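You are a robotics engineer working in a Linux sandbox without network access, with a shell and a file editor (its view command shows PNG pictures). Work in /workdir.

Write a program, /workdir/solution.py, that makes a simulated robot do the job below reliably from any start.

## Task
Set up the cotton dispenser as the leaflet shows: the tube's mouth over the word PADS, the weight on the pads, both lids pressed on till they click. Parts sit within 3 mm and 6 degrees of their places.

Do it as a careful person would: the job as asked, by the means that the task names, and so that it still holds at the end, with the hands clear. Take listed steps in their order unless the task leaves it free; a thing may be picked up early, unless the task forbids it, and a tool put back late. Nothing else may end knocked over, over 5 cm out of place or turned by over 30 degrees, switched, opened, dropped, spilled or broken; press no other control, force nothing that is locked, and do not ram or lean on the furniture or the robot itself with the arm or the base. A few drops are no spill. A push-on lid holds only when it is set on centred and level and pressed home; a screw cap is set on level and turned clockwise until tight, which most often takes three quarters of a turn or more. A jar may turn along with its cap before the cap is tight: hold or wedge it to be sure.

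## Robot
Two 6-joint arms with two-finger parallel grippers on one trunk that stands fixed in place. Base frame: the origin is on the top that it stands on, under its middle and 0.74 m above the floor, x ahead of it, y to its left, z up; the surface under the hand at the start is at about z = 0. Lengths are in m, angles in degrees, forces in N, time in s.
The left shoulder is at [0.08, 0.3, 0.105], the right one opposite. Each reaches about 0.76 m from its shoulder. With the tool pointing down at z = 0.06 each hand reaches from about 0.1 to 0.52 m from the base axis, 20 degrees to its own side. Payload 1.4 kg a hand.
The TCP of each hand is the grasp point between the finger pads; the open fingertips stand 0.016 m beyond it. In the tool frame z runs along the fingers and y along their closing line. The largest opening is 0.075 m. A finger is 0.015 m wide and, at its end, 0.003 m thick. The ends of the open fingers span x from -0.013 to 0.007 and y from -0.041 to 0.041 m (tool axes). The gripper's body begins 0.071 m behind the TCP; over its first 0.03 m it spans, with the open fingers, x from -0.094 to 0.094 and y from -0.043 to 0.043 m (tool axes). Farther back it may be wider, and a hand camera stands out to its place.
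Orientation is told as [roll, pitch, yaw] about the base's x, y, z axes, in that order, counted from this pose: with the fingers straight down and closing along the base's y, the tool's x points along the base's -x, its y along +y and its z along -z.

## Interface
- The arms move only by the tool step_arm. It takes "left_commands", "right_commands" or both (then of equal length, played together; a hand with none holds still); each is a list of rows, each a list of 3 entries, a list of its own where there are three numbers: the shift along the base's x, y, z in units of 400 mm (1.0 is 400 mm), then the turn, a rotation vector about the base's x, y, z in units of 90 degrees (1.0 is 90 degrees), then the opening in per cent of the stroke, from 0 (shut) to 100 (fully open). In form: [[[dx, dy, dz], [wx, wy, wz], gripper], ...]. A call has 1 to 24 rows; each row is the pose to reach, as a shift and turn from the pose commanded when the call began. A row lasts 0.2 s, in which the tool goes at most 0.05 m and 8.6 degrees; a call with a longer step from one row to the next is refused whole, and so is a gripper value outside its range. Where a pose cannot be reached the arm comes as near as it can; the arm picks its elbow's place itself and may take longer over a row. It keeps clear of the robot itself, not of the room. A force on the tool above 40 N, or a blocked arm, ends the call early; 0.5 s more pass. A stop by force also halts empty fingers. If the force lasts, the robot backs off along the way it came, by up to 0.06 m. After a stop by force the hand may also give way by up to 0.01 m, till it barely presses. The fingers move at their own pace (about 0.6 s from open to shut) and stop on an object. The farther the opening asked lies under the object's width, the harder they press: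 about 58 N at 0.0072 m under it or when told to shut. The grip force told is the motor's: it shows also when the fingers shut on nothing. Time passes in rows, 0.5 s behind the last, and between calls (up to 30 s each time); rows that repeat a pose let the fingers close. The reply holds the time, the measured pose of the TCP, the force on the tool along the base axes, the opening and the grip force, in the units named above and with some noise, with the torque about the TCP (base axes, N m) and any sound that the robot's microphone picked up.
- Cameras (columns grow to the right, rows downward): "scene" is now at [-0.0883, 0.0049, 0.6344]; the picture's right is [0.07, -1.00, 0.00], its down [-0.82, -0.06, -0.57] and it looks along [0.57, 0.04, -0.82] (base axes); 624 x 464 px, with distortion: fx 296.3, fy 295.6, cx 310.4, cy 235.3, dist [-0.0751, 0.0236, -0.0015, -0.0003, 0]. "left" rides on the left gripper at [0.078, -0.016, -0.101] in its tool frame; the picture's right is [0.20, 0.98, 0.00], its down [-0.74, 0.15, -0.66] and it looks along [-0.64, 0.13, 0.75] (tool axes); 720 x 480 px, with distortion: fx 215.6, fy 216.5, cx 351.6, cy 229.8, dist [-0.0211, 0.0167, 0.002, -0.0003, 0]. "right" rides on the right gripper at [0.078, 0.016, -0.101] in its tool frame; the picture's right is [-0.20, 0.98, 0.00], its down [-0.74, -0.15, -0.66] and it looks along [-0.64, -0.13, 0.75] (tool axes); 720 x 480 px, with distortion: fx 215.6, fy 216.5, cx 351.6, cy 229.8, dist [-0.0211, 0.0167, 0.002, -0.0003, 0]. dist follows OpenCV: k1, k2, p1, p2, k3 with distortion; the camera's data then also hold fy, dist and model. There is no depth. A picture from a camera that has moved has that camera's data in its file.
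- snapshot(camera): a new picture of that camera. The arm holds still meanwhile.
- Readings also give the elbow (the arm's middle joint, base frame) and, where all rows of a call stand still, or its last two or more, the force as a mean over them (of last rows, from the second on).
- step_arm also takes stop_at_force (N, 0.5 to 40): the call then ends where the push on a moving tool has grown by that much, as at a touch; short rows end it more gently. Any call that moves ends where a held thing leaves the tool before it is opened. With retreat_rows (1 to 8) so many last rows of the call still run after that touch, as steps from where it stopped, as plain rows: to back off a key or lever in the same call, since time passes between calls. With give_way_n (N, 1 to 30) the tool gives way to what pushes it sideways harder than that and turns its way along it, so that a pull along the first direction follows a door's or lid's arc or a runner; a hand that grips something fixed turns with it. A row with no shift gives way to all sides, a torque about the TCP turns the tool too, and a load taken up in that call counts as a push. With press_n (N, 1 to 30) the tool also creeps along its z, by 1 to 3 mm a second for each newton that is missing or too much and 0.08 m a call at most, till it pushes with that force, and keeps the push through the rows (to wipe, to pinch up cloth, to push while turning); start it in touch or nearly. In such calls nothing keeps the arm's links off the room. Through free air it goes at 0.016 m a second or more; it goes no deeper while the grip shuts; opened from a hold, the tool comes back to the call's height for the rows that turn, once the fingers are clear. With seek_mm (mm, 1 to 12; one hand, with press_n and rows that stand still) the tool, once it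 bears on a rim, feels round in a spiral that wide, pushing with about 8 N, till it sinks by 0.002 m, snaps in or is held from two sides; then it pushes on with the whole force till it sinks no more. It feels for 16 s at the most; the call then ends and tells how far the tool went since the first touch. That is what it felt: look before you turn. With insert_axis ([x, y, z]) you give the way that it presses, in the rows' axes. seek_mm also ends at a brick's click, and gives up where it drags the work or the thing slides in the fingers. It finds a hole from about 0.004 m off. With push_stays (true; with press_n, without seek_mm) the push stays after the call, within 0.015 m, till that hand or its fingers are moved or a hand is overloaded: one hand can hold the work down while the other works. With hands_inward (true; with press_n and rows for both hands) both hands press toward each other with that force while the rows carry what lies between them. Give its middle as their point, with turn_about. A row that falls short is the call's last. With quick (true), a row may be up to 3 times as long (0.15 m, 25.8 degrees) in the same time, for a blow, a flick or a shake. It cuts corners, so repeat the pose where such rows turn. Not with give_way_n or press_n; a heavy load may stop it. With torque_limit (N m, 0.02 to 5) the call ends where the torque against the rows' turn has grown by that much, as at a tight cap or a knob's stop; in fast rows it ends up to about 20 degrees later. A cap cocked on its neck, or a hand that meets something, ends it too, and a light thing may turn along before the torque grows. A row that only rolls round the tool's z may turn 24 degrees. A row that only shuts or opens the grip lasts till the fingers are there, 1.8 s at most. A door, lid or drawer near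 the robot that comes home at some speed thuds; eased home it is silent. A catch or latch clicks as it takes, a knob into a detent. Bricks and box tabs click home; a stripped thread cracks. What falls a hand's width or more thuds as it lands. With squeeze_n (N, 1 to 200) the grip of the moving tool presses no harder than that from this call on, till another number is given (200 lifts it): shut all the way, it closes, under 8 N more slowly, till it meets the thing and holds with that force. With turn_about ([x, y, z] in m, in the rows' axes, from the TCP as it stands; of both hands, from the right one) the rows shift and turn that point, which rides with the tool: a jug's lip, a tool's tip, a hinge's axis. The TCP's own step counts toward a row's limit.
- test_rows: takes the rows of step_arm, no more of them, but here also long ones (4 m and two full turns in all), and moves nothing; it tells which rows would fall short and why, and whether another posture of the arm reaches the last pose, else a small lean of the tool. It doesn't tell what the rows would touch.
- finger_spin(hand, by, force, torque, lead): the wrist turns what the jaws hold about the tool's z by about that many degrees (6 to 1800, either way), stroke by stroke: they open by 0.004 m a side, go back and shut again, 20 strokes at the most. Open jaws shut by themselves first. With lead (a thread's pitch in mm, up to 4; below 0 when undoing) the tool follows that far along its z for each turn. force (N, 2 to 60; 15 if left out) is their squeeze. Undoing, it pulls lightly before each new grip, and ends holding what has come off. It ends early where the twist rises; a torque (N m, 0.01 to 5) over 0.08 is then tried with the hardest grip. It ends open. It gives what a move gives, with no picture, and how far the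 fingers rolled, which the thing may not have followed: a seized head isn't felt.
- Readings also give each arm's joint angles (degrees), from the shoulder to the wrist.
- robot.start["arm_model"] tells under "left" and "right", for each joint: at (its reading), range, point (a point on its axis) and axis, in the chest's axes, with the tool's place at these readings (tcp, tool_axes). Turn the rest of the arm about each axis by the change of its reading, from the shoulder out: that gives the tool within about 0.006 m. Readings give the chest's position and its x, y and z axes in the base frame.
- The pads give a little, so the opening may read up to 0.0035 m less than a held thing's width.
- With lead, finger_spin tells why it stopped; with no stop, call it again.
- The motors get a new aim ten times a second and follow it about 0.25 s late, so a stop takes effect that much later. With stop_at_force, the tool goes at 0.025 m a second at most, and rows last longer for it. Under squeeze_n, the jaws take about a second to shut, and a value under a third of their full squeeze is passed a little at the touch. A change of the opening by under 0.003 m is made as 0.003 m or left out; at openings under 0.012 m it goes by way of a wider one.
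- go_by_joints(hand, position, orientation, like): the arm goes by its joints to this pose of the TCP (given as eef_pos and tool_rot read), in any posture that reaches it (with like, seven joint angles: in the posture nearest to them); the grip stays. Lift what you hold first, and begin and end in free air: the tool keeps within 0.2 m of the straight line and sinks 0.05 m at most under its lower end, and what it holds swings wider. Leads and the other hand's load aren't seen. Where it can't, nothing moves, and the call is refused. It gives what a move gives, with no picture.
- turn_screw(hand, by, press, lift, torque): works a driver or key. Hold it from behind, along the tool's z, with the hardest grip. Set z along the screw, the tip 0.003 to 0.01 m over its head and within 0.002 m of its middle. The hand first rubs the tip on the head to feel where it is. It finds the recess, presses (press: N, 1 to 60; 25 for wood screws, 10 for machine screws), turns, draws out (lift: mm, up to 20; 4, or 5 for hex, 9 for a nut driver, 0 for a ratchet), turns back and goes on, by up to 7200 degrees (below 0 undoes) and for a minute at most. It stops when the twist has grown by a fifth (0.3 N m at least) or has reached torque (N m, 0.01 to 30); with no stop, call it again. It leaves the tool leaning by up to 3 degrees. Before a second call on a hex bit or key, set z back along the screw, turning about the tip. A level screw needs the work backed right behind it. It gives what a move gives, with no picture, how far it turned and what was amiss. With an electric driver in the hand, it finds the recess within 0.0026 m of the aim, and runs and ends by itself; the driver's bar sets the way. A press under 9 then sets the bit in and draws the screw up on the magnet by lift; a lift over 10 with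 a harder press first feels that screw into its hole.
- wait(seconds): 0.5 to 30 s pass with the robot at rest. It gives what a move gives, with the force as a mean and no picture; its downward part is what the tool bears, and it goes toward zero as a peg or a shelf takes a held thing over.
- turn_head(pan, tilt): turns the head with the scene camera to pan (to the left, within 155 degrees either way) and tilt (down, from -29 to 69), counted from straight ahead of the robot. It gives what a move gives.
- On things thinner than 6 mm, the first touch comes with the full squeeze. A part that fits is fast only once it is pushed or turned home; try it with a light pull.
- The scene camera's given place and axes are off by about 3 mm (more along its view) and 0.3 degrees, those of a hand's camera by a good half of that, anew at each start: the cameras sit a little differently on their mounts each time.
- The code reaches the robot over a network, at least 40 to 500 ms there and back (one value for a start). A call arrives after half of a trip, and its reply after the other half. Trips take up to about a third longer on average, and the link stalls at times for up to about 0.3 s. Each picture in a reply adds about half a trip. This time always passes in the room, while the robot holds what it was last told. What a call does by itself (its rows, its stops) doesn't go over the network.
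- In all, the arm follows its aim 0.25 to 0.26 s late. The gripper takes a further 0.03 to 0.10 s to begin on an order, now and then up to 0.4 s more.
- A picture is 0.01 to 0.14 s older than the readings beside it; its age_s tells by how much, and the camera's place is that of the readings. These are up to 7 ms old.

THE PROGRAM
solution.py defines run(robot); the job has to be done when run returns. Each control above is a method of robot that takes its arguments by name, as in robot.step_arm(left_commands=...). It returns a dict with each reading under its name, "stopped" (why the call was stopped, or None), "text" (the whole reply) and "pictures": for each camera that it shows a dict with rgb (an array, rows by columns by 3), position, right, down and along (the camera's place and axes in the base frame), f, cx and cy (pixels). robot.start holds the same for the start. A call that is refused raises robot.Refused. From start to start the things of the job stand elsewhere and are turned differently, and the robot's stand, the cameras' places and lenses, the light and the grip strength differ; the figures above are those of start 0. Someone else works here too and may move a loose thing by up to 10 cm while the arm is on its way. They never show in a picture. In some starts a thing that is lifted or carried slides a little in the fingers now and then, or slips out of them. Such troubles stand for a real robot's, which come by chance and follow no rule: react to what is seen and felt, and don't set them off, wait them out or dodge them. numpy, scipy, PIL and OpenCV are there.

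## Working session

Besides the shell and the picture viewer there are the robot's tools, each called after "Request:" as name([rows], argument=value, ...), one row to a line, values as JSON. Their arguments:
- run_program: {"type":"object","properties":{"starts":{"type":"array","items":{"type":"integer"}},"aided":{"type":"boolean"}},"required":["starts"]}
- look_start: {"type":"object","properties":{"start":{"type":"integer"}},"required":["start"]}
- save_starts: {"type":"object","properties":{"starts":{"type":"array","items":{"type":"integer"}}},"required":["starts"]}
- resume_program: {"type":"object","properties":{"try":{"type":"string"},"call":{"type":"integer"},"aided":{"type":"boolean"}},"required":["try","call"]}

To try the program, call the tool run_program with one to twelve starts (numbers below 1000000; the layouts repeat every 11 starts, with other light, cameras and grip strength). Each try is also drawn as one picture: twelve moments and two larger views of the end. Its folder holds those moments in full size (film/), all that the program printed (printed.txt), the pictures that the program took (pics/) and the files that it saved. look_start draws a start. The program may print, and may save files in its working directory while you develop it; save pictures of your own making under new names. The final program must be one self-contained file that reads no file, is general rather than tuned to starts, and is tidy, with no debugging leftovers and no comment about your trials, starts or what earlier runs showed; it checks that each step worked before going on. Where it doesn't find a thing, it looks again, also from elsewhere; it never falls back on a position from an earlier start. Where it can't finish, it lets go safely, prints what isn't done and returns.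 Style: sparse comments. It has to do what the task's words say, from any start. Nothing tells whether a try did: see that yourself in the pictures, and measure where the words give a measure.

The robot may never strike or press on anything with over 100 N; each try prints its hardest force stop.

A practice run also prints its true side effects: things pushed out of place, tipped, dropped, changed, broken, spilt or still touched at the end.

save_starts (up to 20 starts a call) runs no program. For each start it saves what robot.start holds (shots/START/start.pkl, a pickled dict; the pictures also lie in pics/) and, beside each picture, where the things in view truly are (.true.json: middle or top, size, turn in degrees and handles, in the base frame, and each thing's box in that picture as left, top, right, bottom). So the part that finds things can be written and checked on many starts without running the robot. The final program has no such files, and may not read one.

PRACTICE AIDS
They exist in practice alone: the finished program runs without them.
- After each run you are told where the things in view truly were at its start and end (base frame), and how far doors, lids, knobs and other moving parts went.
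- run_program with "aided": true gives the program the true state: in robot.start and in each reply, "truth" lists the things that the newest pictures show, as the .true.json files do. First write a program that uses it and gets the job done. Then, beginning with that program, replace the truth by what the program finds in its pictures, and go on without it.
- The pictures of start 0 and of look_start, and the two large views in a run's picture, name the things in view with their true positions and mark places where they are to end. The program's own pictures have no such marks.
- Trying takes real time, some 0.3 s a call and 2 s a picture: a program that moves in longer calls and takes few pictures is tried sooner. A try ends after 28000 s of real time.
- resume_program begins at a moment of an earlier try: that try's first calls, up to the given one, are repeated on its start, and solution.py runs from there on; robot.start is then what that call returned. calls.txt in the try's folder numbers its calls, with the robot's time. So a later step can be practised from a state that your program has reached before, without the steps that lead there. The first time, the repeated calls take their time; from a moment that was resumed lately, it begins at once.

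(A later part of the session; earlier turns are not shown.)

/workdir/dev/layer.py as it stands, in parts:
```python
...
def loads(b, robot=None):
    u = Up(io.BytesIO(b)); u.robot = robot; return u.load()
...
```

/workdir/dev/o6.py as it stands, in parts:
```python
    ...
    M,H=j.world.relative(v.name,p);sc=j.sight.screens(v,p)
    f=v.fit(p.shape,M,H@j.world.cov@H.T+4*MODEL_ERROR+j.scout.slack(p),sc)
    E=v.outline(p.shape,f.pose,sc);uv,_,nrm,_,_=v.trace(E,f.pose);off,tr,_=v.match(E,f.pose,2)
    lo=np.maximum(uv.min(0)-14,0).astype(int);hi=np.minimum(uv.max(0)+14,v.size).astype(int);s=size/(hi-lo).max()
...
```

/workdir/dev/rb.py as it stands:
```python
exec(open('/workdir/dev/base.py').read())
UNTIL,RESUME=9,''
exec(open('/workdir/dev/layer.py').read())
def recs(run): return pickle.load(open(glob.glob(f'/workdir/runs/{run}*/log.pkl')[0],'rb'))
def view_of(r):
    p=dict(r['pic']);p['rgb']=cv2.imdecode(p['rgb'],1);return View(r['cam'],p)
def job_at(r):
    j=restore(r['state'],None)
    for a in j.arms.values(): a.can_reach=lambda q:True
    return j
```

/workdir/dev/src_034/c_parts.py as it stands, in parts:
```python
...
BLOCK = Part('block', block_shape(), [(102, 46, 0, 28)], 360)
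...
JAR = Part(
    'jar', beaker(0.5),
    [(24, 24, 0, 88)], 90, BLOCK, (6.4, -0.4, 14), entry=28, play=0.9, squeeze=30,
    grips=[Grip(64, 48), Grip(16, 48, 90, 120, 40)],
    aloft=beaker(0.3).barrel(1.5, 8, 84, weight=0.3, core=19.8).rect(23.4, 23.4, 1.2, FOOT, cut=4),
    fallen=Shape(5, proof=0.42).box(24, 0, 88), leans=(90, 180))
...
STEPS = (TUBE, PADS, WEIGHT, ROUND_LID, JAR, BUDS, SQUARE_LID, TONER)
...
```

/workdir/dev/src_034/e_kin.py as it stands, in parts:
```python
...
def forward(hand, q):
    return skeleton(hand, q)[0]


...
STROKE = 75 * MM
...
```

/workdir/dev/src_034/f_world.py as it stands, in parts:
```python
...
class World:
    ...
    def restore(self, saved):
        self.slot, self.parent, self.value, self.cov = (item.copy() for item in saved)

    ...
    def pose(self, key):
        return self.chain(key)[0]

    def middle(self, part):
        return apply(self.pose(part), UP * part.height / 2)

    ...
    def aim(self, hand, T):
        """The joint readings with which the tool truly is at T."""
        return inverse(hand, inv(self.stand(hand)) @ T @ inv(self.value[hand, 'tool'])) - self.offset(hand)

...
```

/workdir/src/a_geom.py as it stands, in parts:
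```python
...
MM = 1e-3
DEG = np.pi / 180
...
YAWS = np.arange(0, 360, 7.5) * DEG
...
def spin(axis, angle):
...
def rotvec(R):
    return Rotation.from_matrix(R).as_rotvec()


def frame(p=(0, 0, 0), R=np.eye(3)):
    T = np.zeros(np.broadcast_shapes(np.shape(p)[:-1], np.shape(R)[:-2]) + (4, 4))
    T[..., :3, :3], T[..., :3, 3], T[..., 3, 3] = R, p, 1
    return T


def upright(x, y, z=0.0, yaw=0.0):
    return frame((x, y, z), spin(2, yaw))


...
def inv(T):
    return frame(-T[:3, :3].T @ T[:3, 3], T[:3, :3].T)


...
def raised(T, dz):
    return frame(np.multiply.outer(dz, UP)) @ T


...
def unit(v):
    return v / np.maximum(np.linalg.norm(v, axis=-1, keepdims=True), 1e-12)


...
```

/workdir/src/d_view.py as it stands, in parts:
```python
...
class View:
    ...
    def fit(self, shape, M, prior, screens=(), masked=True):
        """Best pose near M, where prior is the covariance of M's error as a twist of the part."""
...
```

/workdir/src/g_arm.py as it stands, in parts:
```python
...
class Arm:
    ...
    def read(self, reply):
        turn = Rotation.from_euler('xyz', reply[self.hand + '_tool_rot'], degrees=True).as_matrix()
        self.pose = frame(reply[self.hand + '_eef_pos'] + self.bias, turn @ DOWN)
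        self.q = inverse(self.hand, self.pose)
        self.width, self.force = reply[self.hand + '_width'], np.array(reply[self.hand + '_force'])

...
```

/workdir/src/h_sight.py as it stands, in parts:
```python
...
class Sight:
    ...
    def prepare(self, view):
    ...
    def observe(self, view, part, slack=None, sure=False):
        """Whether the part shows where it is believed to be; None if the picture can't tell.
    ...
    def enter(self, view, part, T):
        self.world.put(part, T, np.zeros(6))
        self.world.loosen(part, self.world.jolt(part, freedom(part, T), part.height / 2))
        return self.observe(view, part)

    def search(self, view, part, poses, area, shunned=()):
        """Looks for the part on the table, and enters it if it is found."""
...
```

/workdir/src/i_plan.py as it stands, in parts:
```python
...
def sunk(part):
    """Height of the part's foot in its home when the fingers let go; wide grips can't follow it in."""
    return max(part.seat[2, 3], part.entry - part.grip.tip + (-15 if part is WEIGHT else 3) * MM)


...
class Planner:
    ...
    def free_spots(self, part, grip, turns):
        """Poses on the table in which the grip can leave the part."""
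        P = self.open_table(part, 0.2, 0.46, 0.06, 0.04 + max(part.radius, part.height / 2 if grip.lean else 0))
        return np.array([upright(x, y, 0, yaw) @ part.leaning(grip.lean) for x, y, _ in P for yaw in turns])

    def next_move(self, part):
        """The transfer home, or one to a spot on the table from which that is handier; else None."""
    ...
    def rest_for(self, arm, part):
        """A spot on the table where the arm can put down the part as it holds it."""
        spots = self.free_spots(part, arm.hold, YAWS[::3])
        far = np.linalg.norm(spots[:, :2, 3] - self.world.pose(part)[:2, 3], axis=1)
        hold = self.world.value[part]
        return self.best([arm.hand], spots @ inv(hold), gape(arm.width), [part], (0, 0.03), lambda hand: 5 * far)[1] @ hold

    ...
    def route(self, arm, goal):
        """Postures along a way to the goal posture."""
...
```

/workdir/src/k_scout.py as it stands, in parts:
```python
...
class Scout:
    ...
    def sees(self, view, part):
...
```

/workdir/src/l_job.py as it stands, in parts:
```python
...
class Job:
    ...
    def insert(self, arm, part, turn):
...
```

```bash
cd /workdir && dev/l.sh 035_start92 237 312 'obs right block\|follow\|bow\|trim\|obs [a-z]* \(toner\|bud\|square\)' 130; echo; dev/l.sh 035_start86 205 290 'obs right block\|follow\|bow\|trim\|obs [a-z]* \(toner\|bud\|square\)' 130; cat src/f_world.py
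```

```text
237 TROUBLE insert the jar does not go into the block
237 TROUBLE step the jar does not go into the block
237 == recover None real 755s
240 == set_down jar real 761s
244 obs right jar True q0.12 s0 n91 q0.52 s2 n94 d [0.7 2.9 -4.8 1.4 -0.2 0.6] err [5.2 3.1 -2.] 0.6
246 lower rest [-2.41 -1.25 -0.02 -0.92 0.74 0.33]
247 grip (0.0716,) width 71.4 0.1
250 == step jar real 781s
251 == pick jar real 806s
252 grip (0.07200000000000001,) width 71.4 0.1
255 obs right jar True q0.47 s4 n75 q0.46 s1 n75 d [-0.1 0.9 -0.2 -0.1 0 1.9] err [3.4 1.1 -0.1] 0.5
257 obs right jar True q0.46 s1 n63 q0.51 s7 n64 d [3.3 10.1 -0.1 0 -0.1 -1.] err [6.6 11. -0.1] -0.4
260 lower rest [-0.21 -1.62 -0.07 -0.74 0.66 0.34]
262 grip (0, 30) width 47.6 29.4
263 == insert jar real 837s
267 obs right jar True q0.36 s1 n91 q0.40 s6 n95 d [4.2 -3. -4.8 -1.5 -1. -1.] err [2. 11. -6.6] -1.4
269 obs right jar True q0.42 s0 n95 q0.42 s0 n95 d [0.1 -0.3 0.1 -0.2 -0.1 -0.] err [2.3 10.9 -6.5] -1.2
272 obs right jar True q0.40 s0 n95 q0.44 s5 n93 d [0.1 -0.1 0 -0.1 0 0.] err [2.2 10.8 -6.3] -1.5
273 lower rest [-0.6 -0.73 -0.03 -0.91 0.15 0.59]
277 lower rest [-0.82 1.37 9.62 0.74 0.38 0.07]
281 obs right jar True q0.42 s0 n95 q0.42 s0 n95 d [0. 0 0 0 0 0.] err [1.7 10.6 -6.2] -1.1
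283 obs right jar True q0.39 s0 n95 q0.41 s0 n94 d [0. -0.1 0 -0.1 0 -0.] err [1.2 11.2 -6.5] -1.1
284 lower rest [0.24 -0.85 0.33 -0.38 0.76 -0.2]
288 lower rest [0.25 -0.16 9.36 0.7 0.2 -0.19]
292 obs right jar True q0.40 s0 n95 q0.42 s4 n94 d [0. 0 0 0 0 -0.] err [1.4 10.5 -5.4] -1.2
297 obs right jar True q0.38 s0 n95 q0.40 s0 n94 d [0. 0 0 0 0 0.] err [2.2 10.7 -6.1] -1.7
298 lower rest [0.35 0.51 1.39 -0.4 0.54 0.41]
302 lower rest [0.08 2.59 9.54 0.74 0.12 0.09]
303 TROUBLE insert the jar does not go into the block
303 TROUBLE step the jar does not go into the block
303 == recover None real 919s
306 == set_down jar real 924s
310 obs right jar True q0.40 s0 n95 q0.43 s3 n94 d [-0.1 -0.1 0 0 0.1 0.] err [7.9 7.4 -5.5] -1.1
312 lower rest [-3.35 -0.27 -0.06 -0.72 0.46 0.24]

205 == true in block [-60.7 0.5 125.] yaw -0.0 est in home [0.35 0.33 111.81 -0.06 -0.02 -0.63]
205 == step jar real 641s
206 == pick jar real 644s
207 grip (0.07200000000000001,) width 72.0 0.0
212 obs right jar True q0.34 s3 n100 q0.35 s0 n100 d [0.1 0.9 0.4 -0.1 0 -0.5] err [-4.4 -1.5 0.2] 0.4
214 obs right jar True q0.27 s1 n97 q0.27 s1 n98 d [0.4 0 0.3 -0.1 -0.2 -0.1] err [-4.4 -1.4 0.2] 0.2
215 lower rest [1.22 0.46 0.71 -0.3 0.86 -0.18]
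217 grip (0, 30) width 47.5 26.7
218 == insert jar real 665s
221 obs right jar True q0.35 s15 n101 q0.30 s2 n101 d [1. -3.4 -2. -1.4 -0.1 -0.8] err [-4.2 -3.3 3.8] -0.5
226 obs right jar True q0.30 s0 n102 q0.30 s0 n102 d [0 0.1 0 0.1 0.1 -0.] err [-3.1 -3.3 3.2] -0.2
230 obs right jar True q0.30 s0 n102 q0.29 s2 n115 d [-0.1 0.4 -0.4 0.2 0.1 0.] err [-3.6 -3.5 3.3] -0.2
232 obs right jar True q0.28 s1 n102 q0.29 s2 n115 d [-0.1 0.1 -0.2 -0.1 0 0.] err [-4. -3.4 2.6] -0.3
235 lower rest [0.51 1.22 6.53 -0.68 -0.25 0.29]
239 obs right jar True q0.29 s2 n102 q0.28 s1 n115 d [-0.2 0.1 -0.2 0 0 0.1] err [-3.5 -3.2 2.8] -0.4
246 obs right jar True q0.31 s1 n102 q0.29 s1 n115 d [-0.1 0.1 -0.2 0 0 0.1] err [-4.2 -2.7 2.1] -0.1
249 lower rest [1.28 -0.81 4.57 -0.64 -0.16 0.21]
253 obs right jar True q0.30 s0 n102 q0.29 s1 n115 d [0 0.1 -0.1 0 0 -0.] err [-3.8 -2.1 2.] -0.1
257 obs right jar True q0.33 s1 n102 q0.31 s1 n115 d [-0.1 0.1 -0.1 0 0 0.] err [-3.8 -2.2 1.7] 0.2
259 obs right jar True q0.31 s0 n102 q0.28 s1 n115 d [0 0.1 -0.1 0 0. 0.] err [-4.7 -2.6 1.9] 0.0
263 obs right jar True q0.32 s0 n102 q0.30 s1 n115 d [0 0 0 0 0 -0.] err [-4.6 -2.2 1.5] 0.0
266 obs right jar True q0.32 s0 n102 q0.28 s1 n115 d [0 0.1 -0.1 0 0 -0.] err [-4.2 -1.9 1.8] -0.1
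269 lower rest [0.19 -0.3 3.84 -0.62 0.19 0.27]
270 TROUBLE insert the jar does not go into the block
270 TROUBLE step the jar does not go into the block
270 == recover None real 774s
273 == set_down jar real 779s
276 obs right jar True q0.32 s2 n102 q0.30 s1 n116 d [0 0 0 0 0 0.] err [-5.8 -2.4 3.2] -0.5
280 lower rest [-1.57 0.4 2.91 0.11 0.15 0.07]
281 grip (0.07150000000000001,) width 71.5 0.1
284 == step jar real 801s
285 == pick jar real 803s
286 grip (0.07200000000000001,) width 71.5 0.1
289 obs right jar True q0.34 s3 n100 q0.34 s0 n100 d [0.2 1.4 0.1 -0.1 0 -0.1] err [-5. -1. 0.1] -0.2
# ---------------------------------------------------------------- where everything is

class World:
    """Kalman filter over a tree of poses: the parts, the cameras, and the arms with their errors."""

    WANDER = sigmas(1.0, 1.0, 0.25, 0.25)

    def __init__(self):
        self.slot, self.parent, self.told, self.value = {}, {}, {}, {}
        self.posture, self.heading = {}, {}
        self.cov = np.zeros((0, 0))
        self.put('scene', np.eye(4), sigmas(3.5, 7, 0.35, 0.35))

    def add_arm(self, hand, q, mount):
        self.posture[hand], self.heading[hand], self.told[hand] = q, np.zeros(6), mount
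        self.put((hand, 'zero'), np.zeros(6), np.array([1.2, 1.2, 1.2, 2.2, 2.2, 2.2]) * DEG)
        self.put((hand, 'play'), np.array([-0.2, 0, 0, 0, -0.2, -0.1]) * DEG, np.full(6, 0.1 * DEG))
        self.put((hand, 'root'), frame(ROOTS[hand]), sigmas(7, 6, 0.7, 0.7))
        self.put((hand, 'tool'), np.eye(4), self.WANDER, (hand, 'root'))
        self.put(hand, np.eye(4), sigmas(1.8, 3.5, 0.2, 0.2), (hand, 'tool'))

    def put(self, key, value, sigma, parent=None):
        if key not in self.slot:
            self.slot[key] = slice(len(self.cov), len(self.cov) + 6)
            self.cov = np.pad(self.cov, (0, 6))
        i = self.slot[key]
        self.cov[i] = self.cov[:, i] = 0
        self.cov[i, i] = np.diag(sigma ** 2)
        self.parent[key], self.value[key] = parent, value

    def forget(self, part):
        self.value.pop(part, None)
        self.parent[part] = None

    def save(self):
        return dict(self.slot), dict(self.parent), dict(self.value), self.cov.copy()

    def restore(self, saved):
        self.slot, self.parent, self.value, self.cov = (item.copy() for item in saved)

    def parts(self):
        return [key for key in self.value if isinstance(key, Part)]

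    def offset(self, hand):
        return self.value[hand, 'zero'] + self.value[hand, 'play'] * self.heading[hand]

    def chain(self, key):
        """A pose in the base frame, and its twist per error of the state."""
        if key is None:
            return np.eye(4), np.zeros((6, len(self.cov)))
        T, J = self.chain(self.parent[key])
        if isinstance(key, tuple) and key[1] == 'tool':
            hand = key[0]
            tool, points, axes = skeleton(hand, self.posture[hand] + self.offset(hand))
            T = T @ frame(-ROOTS[hand])
            J[:, self.slot[hand, 'zero']] = adjoint(T) @ np.c_[np.cross(points, axes), axes].T
            J[:, self.slot[hand, 'play']] = J[:, self.slot[hand, 'zero']] * self.heading[hand]
            T = T @ tool
        T = T @ self.told.get(key, np.eye(4)) @ self.value[key]
        J[:, self.slot[key]] = adjoint(T)
        return T, J

    def pose(self, key):
        return self.chain(key)[0]

    def middle(self, part):
        return apply(self.pose(part), UP * part.height / 2)

    def relative(self, base, key):
        (A, Ja), (B, Jb) = self.chain(base), self.chain(key)
        return inv(A) @ B, adjoint(inv(B)) @ (Jb - Ja)

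    def stand(self, hand):
        return self.value[hand, 'root'] @ frame(-ROOTS[hand])

    def aim(self, hand, T):
        """The joint readings with which the tool truly is at T."""
        return inverse(hand, inv(self.stand(hand)) @ T @ inv(self.value[hand, 'tool'])) - self.offset(hand)

    def reach(self, hand, q):
        return self.stand(hand) @ forward(hand, q + self.offset(hand)) @ self.value[hand, 'tool']

    def move(self, hand, q, heading):
        """New joint readings; the error that the arm's model leaves over fades with the way gone."""
        key = hand, 'tool'
        keep, i = np.exp(-np.linalg.norm(q - self.posture[hand]) / (50 * DEG)), self.slot[key]
        self.value[key] = twist(keep * untwist(self.value[key]))
        self.cov[i] *= keep
        self.cov[:, i] *= keep
        self.cov[i, i] += np.diag(self.WANDER ** 2) * (1 - keep ** 2)
        self.posture[hand], self.heading[hand] = q, heading

    def jolt(self, key, sigma, height=0.0):
        """Covariance of a disturbance along the base's axes, about a point on the part's axis."""
        A = adjoint(frame(UP * height, self.pose(key)[:3, :3].T))
        return A * sigma ** 2 @ A.T

    def loosen(self, key, cov):
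        self.cov[self.slot[key], self.slot[key]] += cov

    def attach(self, key, parent):
        self.value[key], H = self.relative(parent, key)
        self.parent[key] = parent
        self.cov[self.slot[key]] = H @ self.cov
        self.cov[:, self.slot[key]] = self.cov @ H.T

    def update(self, H, info, pull, floor=0.0):
        gain = self.cov @ H.T @ np.linalg.inv(np.eye(len(H)) + info @ (H @ self.cov @ H.T + floor))
        step = gain @ pull
        self.cov -= gain @ info @ H @ self.cov
        self.cov = (self.cov + self.cov.T) / 2
        for key, value in self.value.items():
            d = step[self.slot[key]]
            self.value[key] = value + d if value.ndim == 1 else value @ twist(d)

    def assume(self, base, key, T, sigma):
        """Takes in that the pose of key on base is T, within sigma."""
        M, H = self.relative(base, key)
        self.update(H, np.diag(sigma ** -2), untwist(inv(M) @ T) / sigma ** 2)
```

```bash
cd /workdir && sed -i 's/v.fit(p.shape,M/v.fit(sh:=p.shape_at(j.world.pose(p)),M/; s/E=v.outline(p.shape,f.pose,sc)/E=v.outline(sh,f.pose,sc)/' dev/o6.py && python dev/o6.py 390 4 035_92:179:jar 035_92:257:jar 035_92:207:jar 035_92:272:jar 035_86:214:jar 035_86:232:jar
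```

```text
(no output)
```

View /workdir/v/a.png

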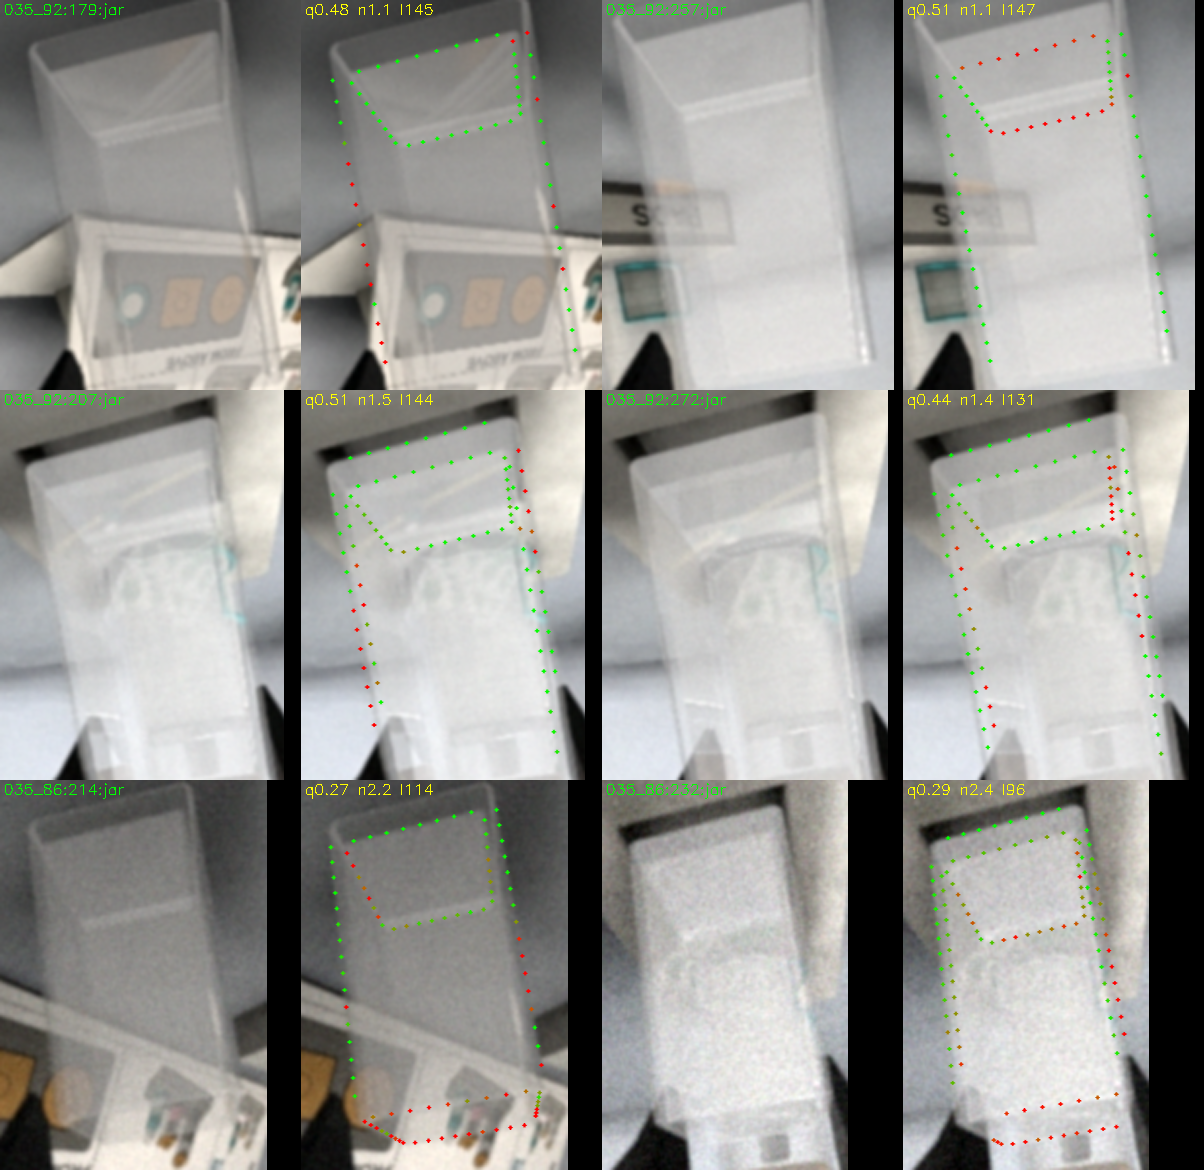

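```bash
cd /workdir && cat > dev/j2.py <<'E'
import glob,re,numpy as np,sys
pat=re.compile(r'\[(\d+) \d+\]\s+obs (\w+) (.*?) (True|False|None) (.*?)\s*d \[([^\]]*)\] err(\(old\))? \[([^\]]*)\]')
for f in sorted(glob.glob('/workdir/runs/%s*/out.txt'%sys.argv[1])):
    blk=np.zeros(3);phase=''
    for l in open(f):
        m=re.search(r'== (pick|insert|set_down|press|step) (.*) real',l)
        if m: phase=m.group(1),m.group(2)
        m=pat.search(l)
        if not m: continue
        n,cam,part,res,fits,d,old,e=m.groups();d=np.array(d.split(),float);e=np.array(e.split(),float)
        if part=='block': blk=e
        F=[tuple(map(float,x)) for x in re.findall(r'q([\d.]+) s(\d+) n(\d+)',fits)]
        if res=='True' and len(F)==2 and (F[1][0]>F[0][0]+.04 or F[0][1]>14) and np.linalg.norm(d[:3])>float(sys.argv[2]):
            print(f[14:17],f.split('/')[-2][-2:],n,cam[0],part,phase[0] if phase and phase[1]==part else '-',fits,'|d| %.1f'%np.linalg.norm(d[:3]),'err before ~%.1f after %.1f'%(np.linalg.norm(e-d[:3]-blk),np.linalg.norm(e-blk)),'WORSE'*int(np.linalg.norm(e-blk)>np.linalg.norm(e-d[:3]-blk)+.5))
E
python dev/j2.py '03[02345]' 2.0 | sort -k5,6 -s
```

```text
033 68 271 r block - q0.39 s1 n75 q0.48 s3 n63 |d| 2.3 err before ~2.3 after 0.0 
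032 61 241 r bud sheaf insert q0.57 s4 n51 q0.62 s1 n51 |d| 2.5 err before ~2.4 after 1.3 
033 77 249 r bud sheaf insert q0.56 s14 n52 q0.71 s2 n51 |d| 4.3 err before ~3.8 after 1.6 
034 84 301 l bud sheaf insert q0.37 s1 n52 q0.44 s1 n52 |d| 2.3 err before ~1.9 after 3.3 WORSE
034 88 17 r bud sheaf - q0.57 s31 n49 q0.58 s2 n49 |d| 6.0 err before ~1.6 after 5.2 WORSE
034 88 20 s bud sheaf - q0.56 s16 n48 q0.62 s2 n48 |d| 5.4 err before ~5.1 after 1.2 
035 73 284 s bud sheaf step q0.25 s1 n44 q0.37 s1 n43 |d| 3.0 err before ~1.8 after 4.0 WORSE
030 50 19 r jar - q0.22 s9 n77 q0.28 s3 n72 |d| 7.3 err before ~176.9 after 177.2 
030 50 29 s jar - q0.17 s0 n80 q0.34 s3 n83 |d| 6.9 err before ~177.3 after 176.9 
032 62 14 r jar - q0.49 s4 n45 q0.56 s1 n44 |d| 4.4 err before ~1.8 after 4.3 WORSE
033 67 26 r jar - q0.71 s37 n100 q0.80 s2 n100 |d| 4.4 err before ~3.1 after 2.8 
033 74 14 r jar - q0.47 s4 n45 q0.53 s1 n31 |d| 4.2 err before ~1.9 after 5.3 WORSE
033 78 28 r jar - q0.73 s42 n100 q0.80 s3 n100 |d| 5.1 err before ~4.4 after 3.0 
034 74 14 r jar - q0.53 s21 n31 q0.58 s1 n31 |d| 4.6 err before ~2.6 after 5.9 WORSE
035 95 14 r jar - q0.50 s6 n44 q0.59 s1 n42 |d| 4.2 err before ~2.1 after 6.1 WORSE
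030 42 228 r jar insert q0.29 s0 n78 q0.38 s5 n87 |d| 5.4 err before ~0.4 after 5.3 WORSE
030 42 261 r jar insert q0.27 s1 n86 q0.38 s3 n78 |d| 5.4 err before ~7.9 after 2.4 
030 42 266 r jar insert q0.30 s0 n78 q0.36 s1 n80 |d| 2.2 err before ~2.3 after 4.5 WORSE
030 42 313 r jar insert q0.27 s0 n77 q0.34 s3 n82 |d| 3.8 err before ~2.0 after 5.8 WORSE
030 47 164 r jar insert q0.41 s8 n66 q0.53 s3 n80 |d| 6.8 err before ~6.3 after 1.1 
030 47 183 r jar insert q0.43 s0 n44 q0.51 s6 n53 |d| 9.2 err before ~0.7 after 9.2 WORSE
030 49 278 r jar insert q0.54 s30 n80 q0.63 s0 n81 |d| 2.7 err before ~2.3 after 1.4 
032 59 177 r jar insert q0.50 s0 n88 q0.55 s6 n86 |d| 3.1 err before ~6.3 after 3.4 
032 62 249 r jar insert q0.58 s6 n90 q0.63 s2 n92 |d| 4.4 err before ~4.0 after 0.4 
033 75 200 r jar insert q0.41 s6 n99 q0.45 s1 n101 |d| 2.9 err before ~2.9 after 2.4 
033 75 208 r jar insert q0.39 s0 n99 q0.45 s2 n102 |d| 3.3 err before ~3.0 after 0.6 
034 79 261 r jar insert q0.34 s10 n113 q0.54 s1 n116 |d| 4.8 err before ~4.3 after 1.5 
034 85 201 r jar insert q0.17 s2 n98 q0.47 s1 n102 |d| 4.8 err before ~4.7 after 1.0 
035 86 221 r jar insert q0.35 s15 n101 q0.30 s2 n101 |d| 4.1 err before ~6.0 after 4.2 
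035 92 267 r jar insert q0.36 s1 n91 q0.40 s6 n95 |d| 7.0 err before ~14.2 after 12.1 
035 92 332 r jar insert q0.30 s20 n90 q0.52 s5 n97 |d| 11.0 err before ~10.4 after 1.4 
035 94 190 r jar insert q0.39 s6 n116 q0.62 s1 n120 |d| 4.5 err before ~4.7 after 0.4 
032 62 240 r jar pick q0.35 s1 n64 q0.48 s3 n64 |d| 2.0 err before ~2.1 after 2.4 
034 79 225 r jar pick q0.23 s2 n100 q0.35 s8 n100 |d| 4.8 err before ~4.1 after 1.4 
035 84 252 r jar pick q0.48 s22 n70 q0.59 s14 n71 |d| 12.1 err before ~12.8 after 12.8 
035 84 281 r jar pick q0.59 s31 n55 q0.70 s9 n56 |d| 5.6 err before ~9.5 after 5.5 
035 84 315 l jar pick q0.43 s17 n50 q0.46 s5 n51 |d| 2.0 err before ~12.0 after 11.3 
035 92 257 r jar pick q0.46 s1 n63 q0.51 s7 n64 |d| 10.6 err before ~0.1 after 10.5 WORSE
035 95 197 r jar pick q0.48 s4 n64 q0.53 s3 n63 |d| 2.1 err before ~2.1 after 3.1 WORSE
030 42 282 r jar set_down q0.30 s1 n80 q0.35 s1 n78 |d| 3.2 err before ~4.8 after 1.7 
035 84 237 l jar set_down q0.54 s6 n52 q0.64 s1 n53 |d| 2.1 err before ~3.4 after 2.9 
035 84 245 l jar set_down q0.39 s6 n102 q0.56 s35 n102 |d| 12.7 err before ~2.3 after 11.4 WORSE
035 84 274 l jar set_down q0.23 s3 n99 q0.66 s29 n100 |d| 8.5 err before ~13.3 after 8.5 
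035 84 292 r jar set_down q0.29 s5 n92 q0.36 s5 n94 |d| 2.4 err before ~2.6 after 4.2 WORSE
035 92 244 r jar set_down q0.12 s0 n91 q0.52 s2 n94 |d| 5.7 err before ~3.2 after 3.4 
032 55 182 s jar step q0.20 s10 n100 q0.35 s20 n100 |d| 49.0 err before ~52.6 after 4.1 
034 79 233 s jar step q0.27 s1 n101 q0.37 s10 n101 |d| 11.7 err before ~28.4 after 34.5 WORSE
035 84 223 r jar step q0.57 s27 n102 q0.56 s4 n102 |d| 6.1 err before ~7.2 after 5.2 
032 61 93 l pad stack insert q0.39 s5 n65 q0.61 s4 n68 |d| 5.9 err before ~7.4 after 1.7 
032 61 96 l pad stack insert q0.39 s1 n67 q0.64 s2 n71 |d| 6.6 err before ~8.5 after 2.2 
032 62 129 l pad stack insert q0.47 s2 n62 q0.72 s3 n61 |d| 2.9 err before ~1.7 after 2.3 WORSE
034 82 17 r pad stack - q0.34 s1 n43 q0.42 s1 n42 |d| 3.5 err before ~0.9 after 4.0 WORSE
034 87 22 r pad stack - q0.40 s0 n42 q0.60 s18 n38 |d| 15.7 err before ~1.8 after 15.5 WORSE
034 87 27 l pad stack - q0.78 s15 n82 q0.79 s11 n82 |d| 16.8 err before ~24.7 after 8.6 
035 93 19 r pad stack - q0.51 s2 n41 q0.63 s1 n41 |d| 4.0 err before ~0.9 after 4.9 WORSE
033 77 159 l round lid insert q0.71 s7 n81 q0.76 s2 n82 |d| 3.1 err before ~1.8 after 1.3 
032 55 302 r square lid insert q0.43 s0 n93 q0.56 s3 n96 |d| 3.4 err before ~2.3 after 1.9 
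033 68 6 l square lid - q0.79 s15 n109 q0.76 s10 n109 |d| 4.4 err before ~4.1 after 3.8 
033 72 246 l square lid insert q0.48 s1 n91 q0.56 s2 n92 |d| 2.5 err before ~0.3 after 2.5 WORSE
033 77 295 r square lid insert q0.52 s0 n93 q0.65 s3 n96 |d| 3.4 err before ~2.6 after 2.1 
034 74 296 r square lid pick q0.73 s25 n104 q0.77 s2 n104 |d| 3.6 err before ~5.5 after 2.7 
034 86 25 r square lid - q0.67 s16 n108 q0.65 s2 n119 |d| 3.4 err before ~1.6 after 2.5 WORSE
030 40 17 r toner - q0.60 s4 n109 q0.65 s3 n110 |d| 2.8 err before ~3.7 after 3.5 
032 56 22 l toner - q0.51 s3 n34 q0.57 s2 n34 |d| 4.8 err before ~3.4 after 1.7 
032 60 7 l toner - q0.53 s2 n101 q0.64 s5 n97 |d| 2.3 err before ~4.5 after 3.2 
032 62 17 r toner - q0.59 s5 n109 q0.64 s3 n109 |d| 3.6 err before ~3.2 after 4.1 WORSE
033 73 179 l toner - q0.60 s4 n85 q0.65 s4 n86 |d| 2.6 err before ~2.5 after 1.5 
033 77 19 r toner - q0.60 s3 n109 q0.65 s5 n111 |d| 6.7 err before ~8.1 after 3.4 
034 73 19 r toner - q0.48 s6 n105 q0.53 s2 n106 |d| 2.9 err before ~2.9 after 5.3 WORSE
034 84 17 r toner - q0.62 s8 n105 q0.67 s3 n106 |d| 5.4 err before ~3.5 after 3.4 
034 88 9 l toner - q0.35 s9 n27 q0.52 s2 n24 |d| 6.7 err before ~2.6 after 4.7 WORSE
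034 88 20 s toner - q0.68 s19 n107 q0.71 s2 n107 |d| 5.2 err before ~4.8 after 1.3 
035 84 17 r toner - q0.59 s6 n105 q0.64 s3 n106 |d| 4.6 err before ~3.1 after 3.1 
035 84 22 l toner - q0.60 s2 n104 q0.65 s2 n101 |d| 3.9 err before ~2.8 after 3.7 WORSE
035 92 7 l toner - q0.68 s15 n106 q0.68 s13 n107 |d| 4.1 err before ~4.3 after 0.8 
030 47 282 r toner insert q0.43 s2 n90 q0.71 s3 n95 |d| 7.0 err before ~6.5 after 1.0 
033 68 332 r toner insert q0.61 s25 n95 q0.69 s4 n96 |d| 5.1 err before ~5.0 after 0.7 
034 85 297 r toner insert q0.68 s14 n90 q0.75 s1 n92 |d| 4.0 err before ~3.4 after 0.7 
035 86 406 r toner insert q0.57 s18 n91 q0.62 s2 n91 |d| 3.8 err before ~3.6 after 0.7 
035 96 353 r toner insert q0.63 s23 n92 q0.77 s1 n92 |d| 5.7 err before ~5.7 after 0.4 
030 43 317 r toner pick q0.56 s10 n108 q0.62 s2 n107 |d| 3.1 err before ~3.2 after 0.7 
030 44 285 r toner pick q0.69 s6 n108 q0.76 s5 n110 |d| 2.3 err before ~3.2 after 1.2 
030 49 379 r toner pick q0.66 s5 n107 q0.74 s1 n109 |d| 2.2 err before ~2.3 after 0.3 
032 55 324 r toner pick q0.62 s8 n111 q0.67 s2 n113 |d| 2.6 err before ~3.3 after 0.9 
032 56 264 r toner pick q0.61 s17 n112 q0.63 s4 n113 |d| 5.2 err before ~5.5 after 1.4 
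032 59 291 r toner pick q0.53 s10 n112 q0.61 s7 n110 |d| 3.5 err before ~5.5 after 3.8 
034 74 339 r toner pick q0.61 s8 n107 q0.70 s3 n108 |d| 2.1 err before ~4.9 after 3.2 
034 81 334 r toner pick q0.57 s5 n110 q0.63 s1 n110 |d| 2.1 err before ~2.6 after 1.5 
034 84 350 r toner pick q0.59 s14 n105 q0.64 s2 n105 |d| 3.2 err before ~4.4 after 2.4 
034 87 358 r toner pick q0.60 s6 n104 q0.68 s1 n105 |d| 2.4 err before ~3.3 after 1.2 
035 89 269 r toner pick q0.48 s10 n110 q0.53 s3 n110 |d| 3.6 err before ~4.6 after 1.0 
035 91 278 r toner pick q0.53 s11 n108 q0.58 s2 n110 |d| 2.2 err before ~4.2 after 2.3 
033 75 14 r tube - q0.22 s0 n68 q0.27 s7 n63 |d| 5.4 err before ~0.4 after 5.3 WORSE
033 75 25 l tube - q0.56 s22 n162 q0.61 s6 n162 |d| 5.4 err before ~5.5 after 0.4 
033 68 38 l tube insert q0.14 s5 n139 q0.55 s15 n154 |d| 20.0 err before ~22.2 after 3.3 
033 69 49 l tube insert q0.43 s12 n144 q0.50 s1 n145 |d| 6.3 err before ~7.6 after 1.6 
033 72 38 l tube insert q0.19 s5 n140 q0.60 s10 n154 |d| 21.2 err before ~21.3 after 1.1 
033 77 49 l tube insert q0.07 s1 n142 q0.66 s17 n154 |d| 23.9 err before ~24.5 after 1.1 
033 75 49 l tube pick q0.65 s26 n162 q0.66 s23 n162 |d| 2.2 err before ~2.4 after 1.4 
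033 75 46 l tube step q0.63 s21 n162 q0.63 s21 n162 |d| 2.4 err before ~2.6 after 1.1 
034 86 67 l tube step q0.18 s13 n92 q0.45 s15 n78 |d| 11.1 err before ~25.1 after 15.0 
035 91 23 r weight - q0.35 s0 n57 q0.48 s7 n57 |d| 9.9 err before ~2.0 after 11.8 WORSE
035 91 34 l weight - q0.18 s4 n61 q0.83 s7 n61 |d| 11.2 err before ~11.8 after 1.0 
030 40 125 l weight insert q0.48 s8 n42 q0.65 s1 n42 |d| 4.2 err before ~3.2 after 1.5 
030 43 124 l weight insert q0.47 s1 n40 q0.64 s12 n43 |d| 3.1 err before ~0.7 after 3.8 WORSE
030 46 147 l weight insert q0.53 s3 n41 q0.66 s11 n43 |d| 3.0 err before ~2.1 after 3.8 WORSE
030 47 95 l weight insert q0.45 s16 n41 q0.67 s3 n42 |d| 5.7 err before ~6.6 after 2.2 
032 61 136 l weight insert q0.59 s6 n63 q0.66 s1 n63 |d| 2.9 err before ~4.7 after 2.4 
032 62 160 l weight insert q0.59 s1 n60 q0.64 s1 n60 |d| 2.0 err before ~0.8 after 1.6 WORSE
032 65 106 l weight insert q0.60 s1 n61 q0.67 s2 n61 |d| 2.2 err before ~1.2 after 2.9 WORSE
033 68 124 l weight insert q0.48 s1 n60 q0.55 s2 n60 |d| 2.9 err before ~1.2 after 4.0 WORSE
033 68 131 l weight insert q0.45 s1 n62 q0.51 s5 n60 |d| 2.1 err before ~4.5 after 4.5 
033 68 133 l weight insert q0.34 s1 n60 q0.42 s4 n61 |d| 3.9 err before ~5.0 after 8.9 WORSE
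033 68 138 l weight insert q0.36 s0 n61 q0.43 s8 n60 |d| 4.5 err before ~8.0 after 3.7 
034 82 133 l weight insert q0.59 s35 n61 q0.61 s1 n62 |d| 2.6 err before ~4.4 after 2.7 
035 90 106 l weight insert q0.62 s6 n62 q0.68 s1 n63 |d| 3.1 err before ~5.2 after 2.2 
035 92 111 l weight insert q0.57 s3 n61 q0.62 s1 n61 |d| 2.0 err before ~0.7 after 1.7 WORSE
034 86 211 l weight step q0.38 s1 n20 q0.66 s6 n20 |d| 5.7 err before ~283.9 after 278.5 
```

```bash
cd /workdir && cat > dev/j3.py <<'E'
# failed entries: true-est against what the contact height would suggest
exec(open('/workdir/dev/rb.py').read())
import re
for f in sorted(glob.glob('/workdir/runs/%s*/out.txt'%sys.argv[1])):
    run=f.split('/')[-2];part=None;pic=None;ev=[]
    for l in open(f):
        if '== insert' in l: part=next(p for p in STEPS if p.name in l);k=0
        if '== step' in l or '== recover' in l or '== press' in l: part=None
        if not part: continue
        n=int(l[1:].split()[0])
        if ' obs ' in l: pic=n;k=0
        m=re.search(r'lower rest \[([^\]]*)\]',l)
        if m:
            e=np.array(m.group(1).split(),float)
            H=[part.entry-4.5*MM]+sorted({max(sunk(part), part.entry - 0.015), sunk(part)}, reverse=True)
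            if e[2]>(5 if k else 2.5): ev.append((part,pic,(H[k]-part.entry)/MM+e[2],k))
            k+=1
    if not ev: continue
    R={r['n']:r for r in recs(run) if r['kind']=='pic'}
    for part,pic,lev,k in ev:
        r=R[pic];j=job_at(r);t=loads(r['truth']);w=j.world;b=t[BLOCK]
        v=j.sight.prepare(view_of(r));j.scout.sees(v,BLOCK)
        if part.home is not BLOCK: j.sight.observe(v,part.home)
        j.scout.sees(v,part);Rb=spin(2,-b['yaw']*DEG)
        tb=Rb@(np.array(t[part]['centre'])-t[part.home]['centre']);eb=w.pose(BLOCK)[:3,:3].T@(w.middle(part)-w.middle(part.home))
        s=Rb@(w.pose(r['cam'])-w.pose(part))[:3,3]
        print(run[:3],run[-2:],pic,part.name,'stage',k,'contact %.1f'%lev,'est-true',((eb-tb)/MM).round(1),'suggested',(s/s[2]*lev).round(1),'true xy',((tb-part.seat[:3,3])[:2]/MM).round(1),'tilt',t[part]['tilt'],flush=True)
E
OMP_NUM_THREADS=1 timeout 560 python dev/j3.py '03[02345]' | sed 's/  */ /g; s/\[ /[/g; s/ \]/]/g; s/\. / /g; s/\.\]/]/g'
```

```text
030 42 238 jar stage 1 contact -5.1 est-true [-0.7 0.5 -0.4] suggested [-5.6 0.9 -5.1] true xy [3 2] tilt 2
030 42 252 jar stage 1 contact -5.2 est-true [-1.6 0.3 -0.9] suggested [-5.7 0.9 -5.2] true xy [3.6 -0.2] tilt 2
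030 42 269 jar stage 1 contact -3.3 est-true [-1.1 0.4 -0.6] suggested [-4 0.5 -3.4] true xy [3.5 -1.2] tilt 1
030 42 321 jar stage 1 contact -5.6 est-true [-1 0.5 -1.1] suggested [-6.4 1 -5.6] true xy [3.5 -1.2] tilt 2
030 42 338 jar stage 1 contact -4.5 est-true [-1.4 0.6 -0.7] suggested [-5.2 0.8 -4.5] true xy [3.6 -0.2] tilt 1
030 42 349 jar stage 1 contact -4.5 est-true [-1.3 0.2 -0.9] suggested [-5.2 0.8 -4.5] true xy [3.6 -0.2] tilt 2
035 73 246 jar stage 0 contact -0.0 est-true [-0.4 -1 -1] suggested [-0 0 -0] true xy [-0.5 1.2] tilt 1
035 86 232 jar stage 0 contact 2.0 est-true [2.2 -0.2 2.5] suggested [2.3 -0.3 2] true xy [-3.3 0.9] tilt 0
035 86 246 jar stage 0 contact 0.1 est-true [1.5 -0.3 2] suggested [0.1 -0 0.1] true xy [-2.3 0.8] tilt 1
035 86 266 jar stage 0 contact -0.7 est-true [0.8 -0.2 1.7] suggested [-0.8 0.1 -0.7] true xy [-1.3 0.6] tilt 1
035 92 207 jar stage 0 contact -1.3 est-true [-2.1 1.1 -1.7] suggested [-2.3 0.3 -1.3] true xy [2.1 -0.1] tilt 1
035 92 217 jar stage 0 contact -1.2 est-true [-2.4 1.7 -1.3] suggested [-2.2 0.3 -1.2] true xy [2.6 -1.4] tilt 1
035 92 233 jar stage 0 contact -1.7 est-true [-1.9 1.3 -1.5] suggested [-3.2 0.4 -1.7] true xy [1.7 -1] tilt 1
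035 92 272 jar stage 1 contact -4.4 est-true [-9.3 2.9 -6.3] suggested [-7.8 0.8 -4.4] true xy [8.5 -3] tilt 2
035 92 283 jar stage 1 contact -4.6 est-true [-10.1 2.2 -6.5] suggested [-8.6 1 -4.6] true xy [10.3 -1.5] tilt 3
035 92 297 jar stage 1 contact -4.5 est-true [-9.2 2.9 -6.1] suggested [-8.2 0.9 -4.5] true xy [8.9 -2] tilt 2
035 95 356 toner stage 0 contact -1.9 est-true [2.1 -1.6 1.6] suggested [-1.6 0.7 -1.9] true xy [-2.7 1.2] tilt 1
035 95 370 toner stage 1 contact -3.1 est-true [2 -1.5 1.7] suggested [-2.6 1.1 -3.1] true xy [-2.7 1.2] tilt 1
```

```bash
cd /workdir && ls runs/035_start84/*.pkl && cat > dev/r84.py <<'E'
exec(open('/workdir/dev/rb.py').read())
R={r['n']:r for r in recs('035_start84') if r['kind']=='pic'}
j=job_at(R[307]);v=j.sight.prepare(view_of(R[307]));j.scout.sees(v,JAR)
p=j.planner.next_move(JAR);print(p.cost,p.arm.hand,p.turn/DEG,p.spot[:3,3])
j=restore(open('/workdir/runs/035_start84/ck_325.pkl','rb').read(),None);a=j.arms['left']
def cr(q):
    rows=a.rows(forward('left',q))['left_commands'];print((np.array([r[1] for r in rows])*90).round()[-4:].tolist(),(q[-1]/DEG).round());return True
a.can_reach=cr
j.planner.route(a,j.world.aim('left',raised(p.spot@upright(0,0,0,p.turn),.025)@inv(j.world.value[JAR])))
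try: print(j.planner.rest_for(a,JAR))
except Trouble as t: print(t)
E
python dev/r84.py
```

```text
runs/035_start84/ck_104.pkl
runs/035_start84/ck_109.pkl
runs/035_start84/ck_145.pkl
runs/035_start84/ck_195.pkl
runs/035_start84/ck_212.pkl
runs/035_start84/ck_218.pkl
runs/035_start84/ck_325.pkl
runs/035_start84/ck_327.pkl
runs/035_start84/ck_329.pkl
runs/035_start84/ck_331.pkl
runs/035_start84/ck_333.pkl
runs/035_start84/ck_335.pkl
runs/035_start84/ck_337.pkl
runs/035_start84/ck_41.pkl
runs/035_start84/ck_65.pkl
runs/035_start84/ck_90.pkl
runs/035_start84/log.pkl
2.3454653253331585 left -180.0 [0.16 0.5  0.02]
[[-64.0, 37.0, 105.0], [-101.0, 33.0, 130.0], [110.0, -25.0, -115.0], [99.0, -42.0, -101.0]] [ 93.  -8.  48. -35. -29.  89.]
no arm reaches the place
```

```bash
cd /workdir && python - <<'E'
import sys; sys.path.insert(0,'dev'); from ed import sub
sub('g_','''        grip = float(np.clip(100 * self.opening / STROKE, 0, 100))
        return {self.hand + '_commands': [
            [((T - self.command)[:3, 3] / 0.4).tolist(),
             (rotvec(T[:3, :3] @ self.command[:3, :3].T) / (90 * DEG)).tolist(), grip] for T in poses]}
''','''        grip, turn, rows = float(np.clip(100 * self.opening / STROKE, 0, 100)), np.zeros(3), []
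        for T in poses:
            short = rotvec(T[:3, :3] @ self.command[:3, :3].T)
            turn = short if np.linalg.norm(short - turn) < np.pi else short - 2 * np.pi * unit(short)
            rows.append([((T - self.command)[:3, 3] / 0.4).tolist(), (turn / (90 * DEG)).tolist(), grip])
        return {self.hand + '_commands': rows}
''')
sub('i_','''        spots = self.free_spots(part, arm.hold, YAWS[::3])
''','''        rolls = YAWS[::12 if part.period == 90 * DEG else 4] if arm.hold.lean else np.zeros(1)
        spots = (self.free_spots(part, arm.hold, YAWS[::3])[:, None] @ upright(0, 0, 0, rolls)).reshape(-1, 4, 4)
''')
sub('h_','''            if loose and loose.quality > proof and (not fit or loose.quality > fit.quality + 0.04 or fit.strain > 14):
''','''            if loose and loose.quality > proof and (not fit or fit.strain > 14 or outdoes(loose, fit)):
''','''def end_for_end(part):''','''def outdoes(fit, rival):
    return fit.quality > rival.quality + 0.04 + 0.008 * max(fit.strain - rival.strain, 0)


def end_for_end(part):''')
sub('l_','''    def enter(self, arm, part, turn):''','''    def enter(self, arm, part, turn, offset):''',
'''            return world.pose(part.home) @ upright(*part.seat[:2, 3], height, turn)
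''','''            return frame(offset) @ world.pose(part.home) @ upright(*part.seat[:2, 3], height, turn)
''','''        for _ in range(3):
            if self.enter(arm, part, turn):
''','''        for shift in (0, -2 * MM, 2 * MM, 0):  # a picture tells least about the distance
            toward_camera = unit((self.world.pose(arm.hand) - self.world.pose(part))[:3, 3] * [1, 1, 0])
            if self.enter(arm, part, turn, shift * toward_camera):
''')
E
time python dev/r84.py; grep -n "def upright" -A4 src/a_geom.py;  python dev/o6.py 390 4 035_84:223:jar 035_84:245:jar 035_84:252:jar 035_84:274:jar 035_84:281:jar 035_84:292:jar
```

```text
2.3454653253331585 left -180.0 [0.16 0.5  0.02]
[[-64.0, 37.0, 105.0], [-101.0, 33.0, 130.0], [-136.0, 30.0, 142.0], [-142.0, 61.0, 146.0]] [ 93.  -8.  48. -35. -29.  89.]
[[ 0.71 -0.    0.71  0.29]
 [-0.71  0.    0.71  0.02]
 [ 0.   -1.    0.    0.02]
 [ 0.    0.    0.    1.  ]]
58:def upright(x, y, z=0.0, yaw=0.0):
59-    return frame((x, y, z), spin(2, yaw))
60-
61-
62-def pointing(yaw, tilt):
real	0m6.231s
user	0m6.380s
sys	0m0.120s
```

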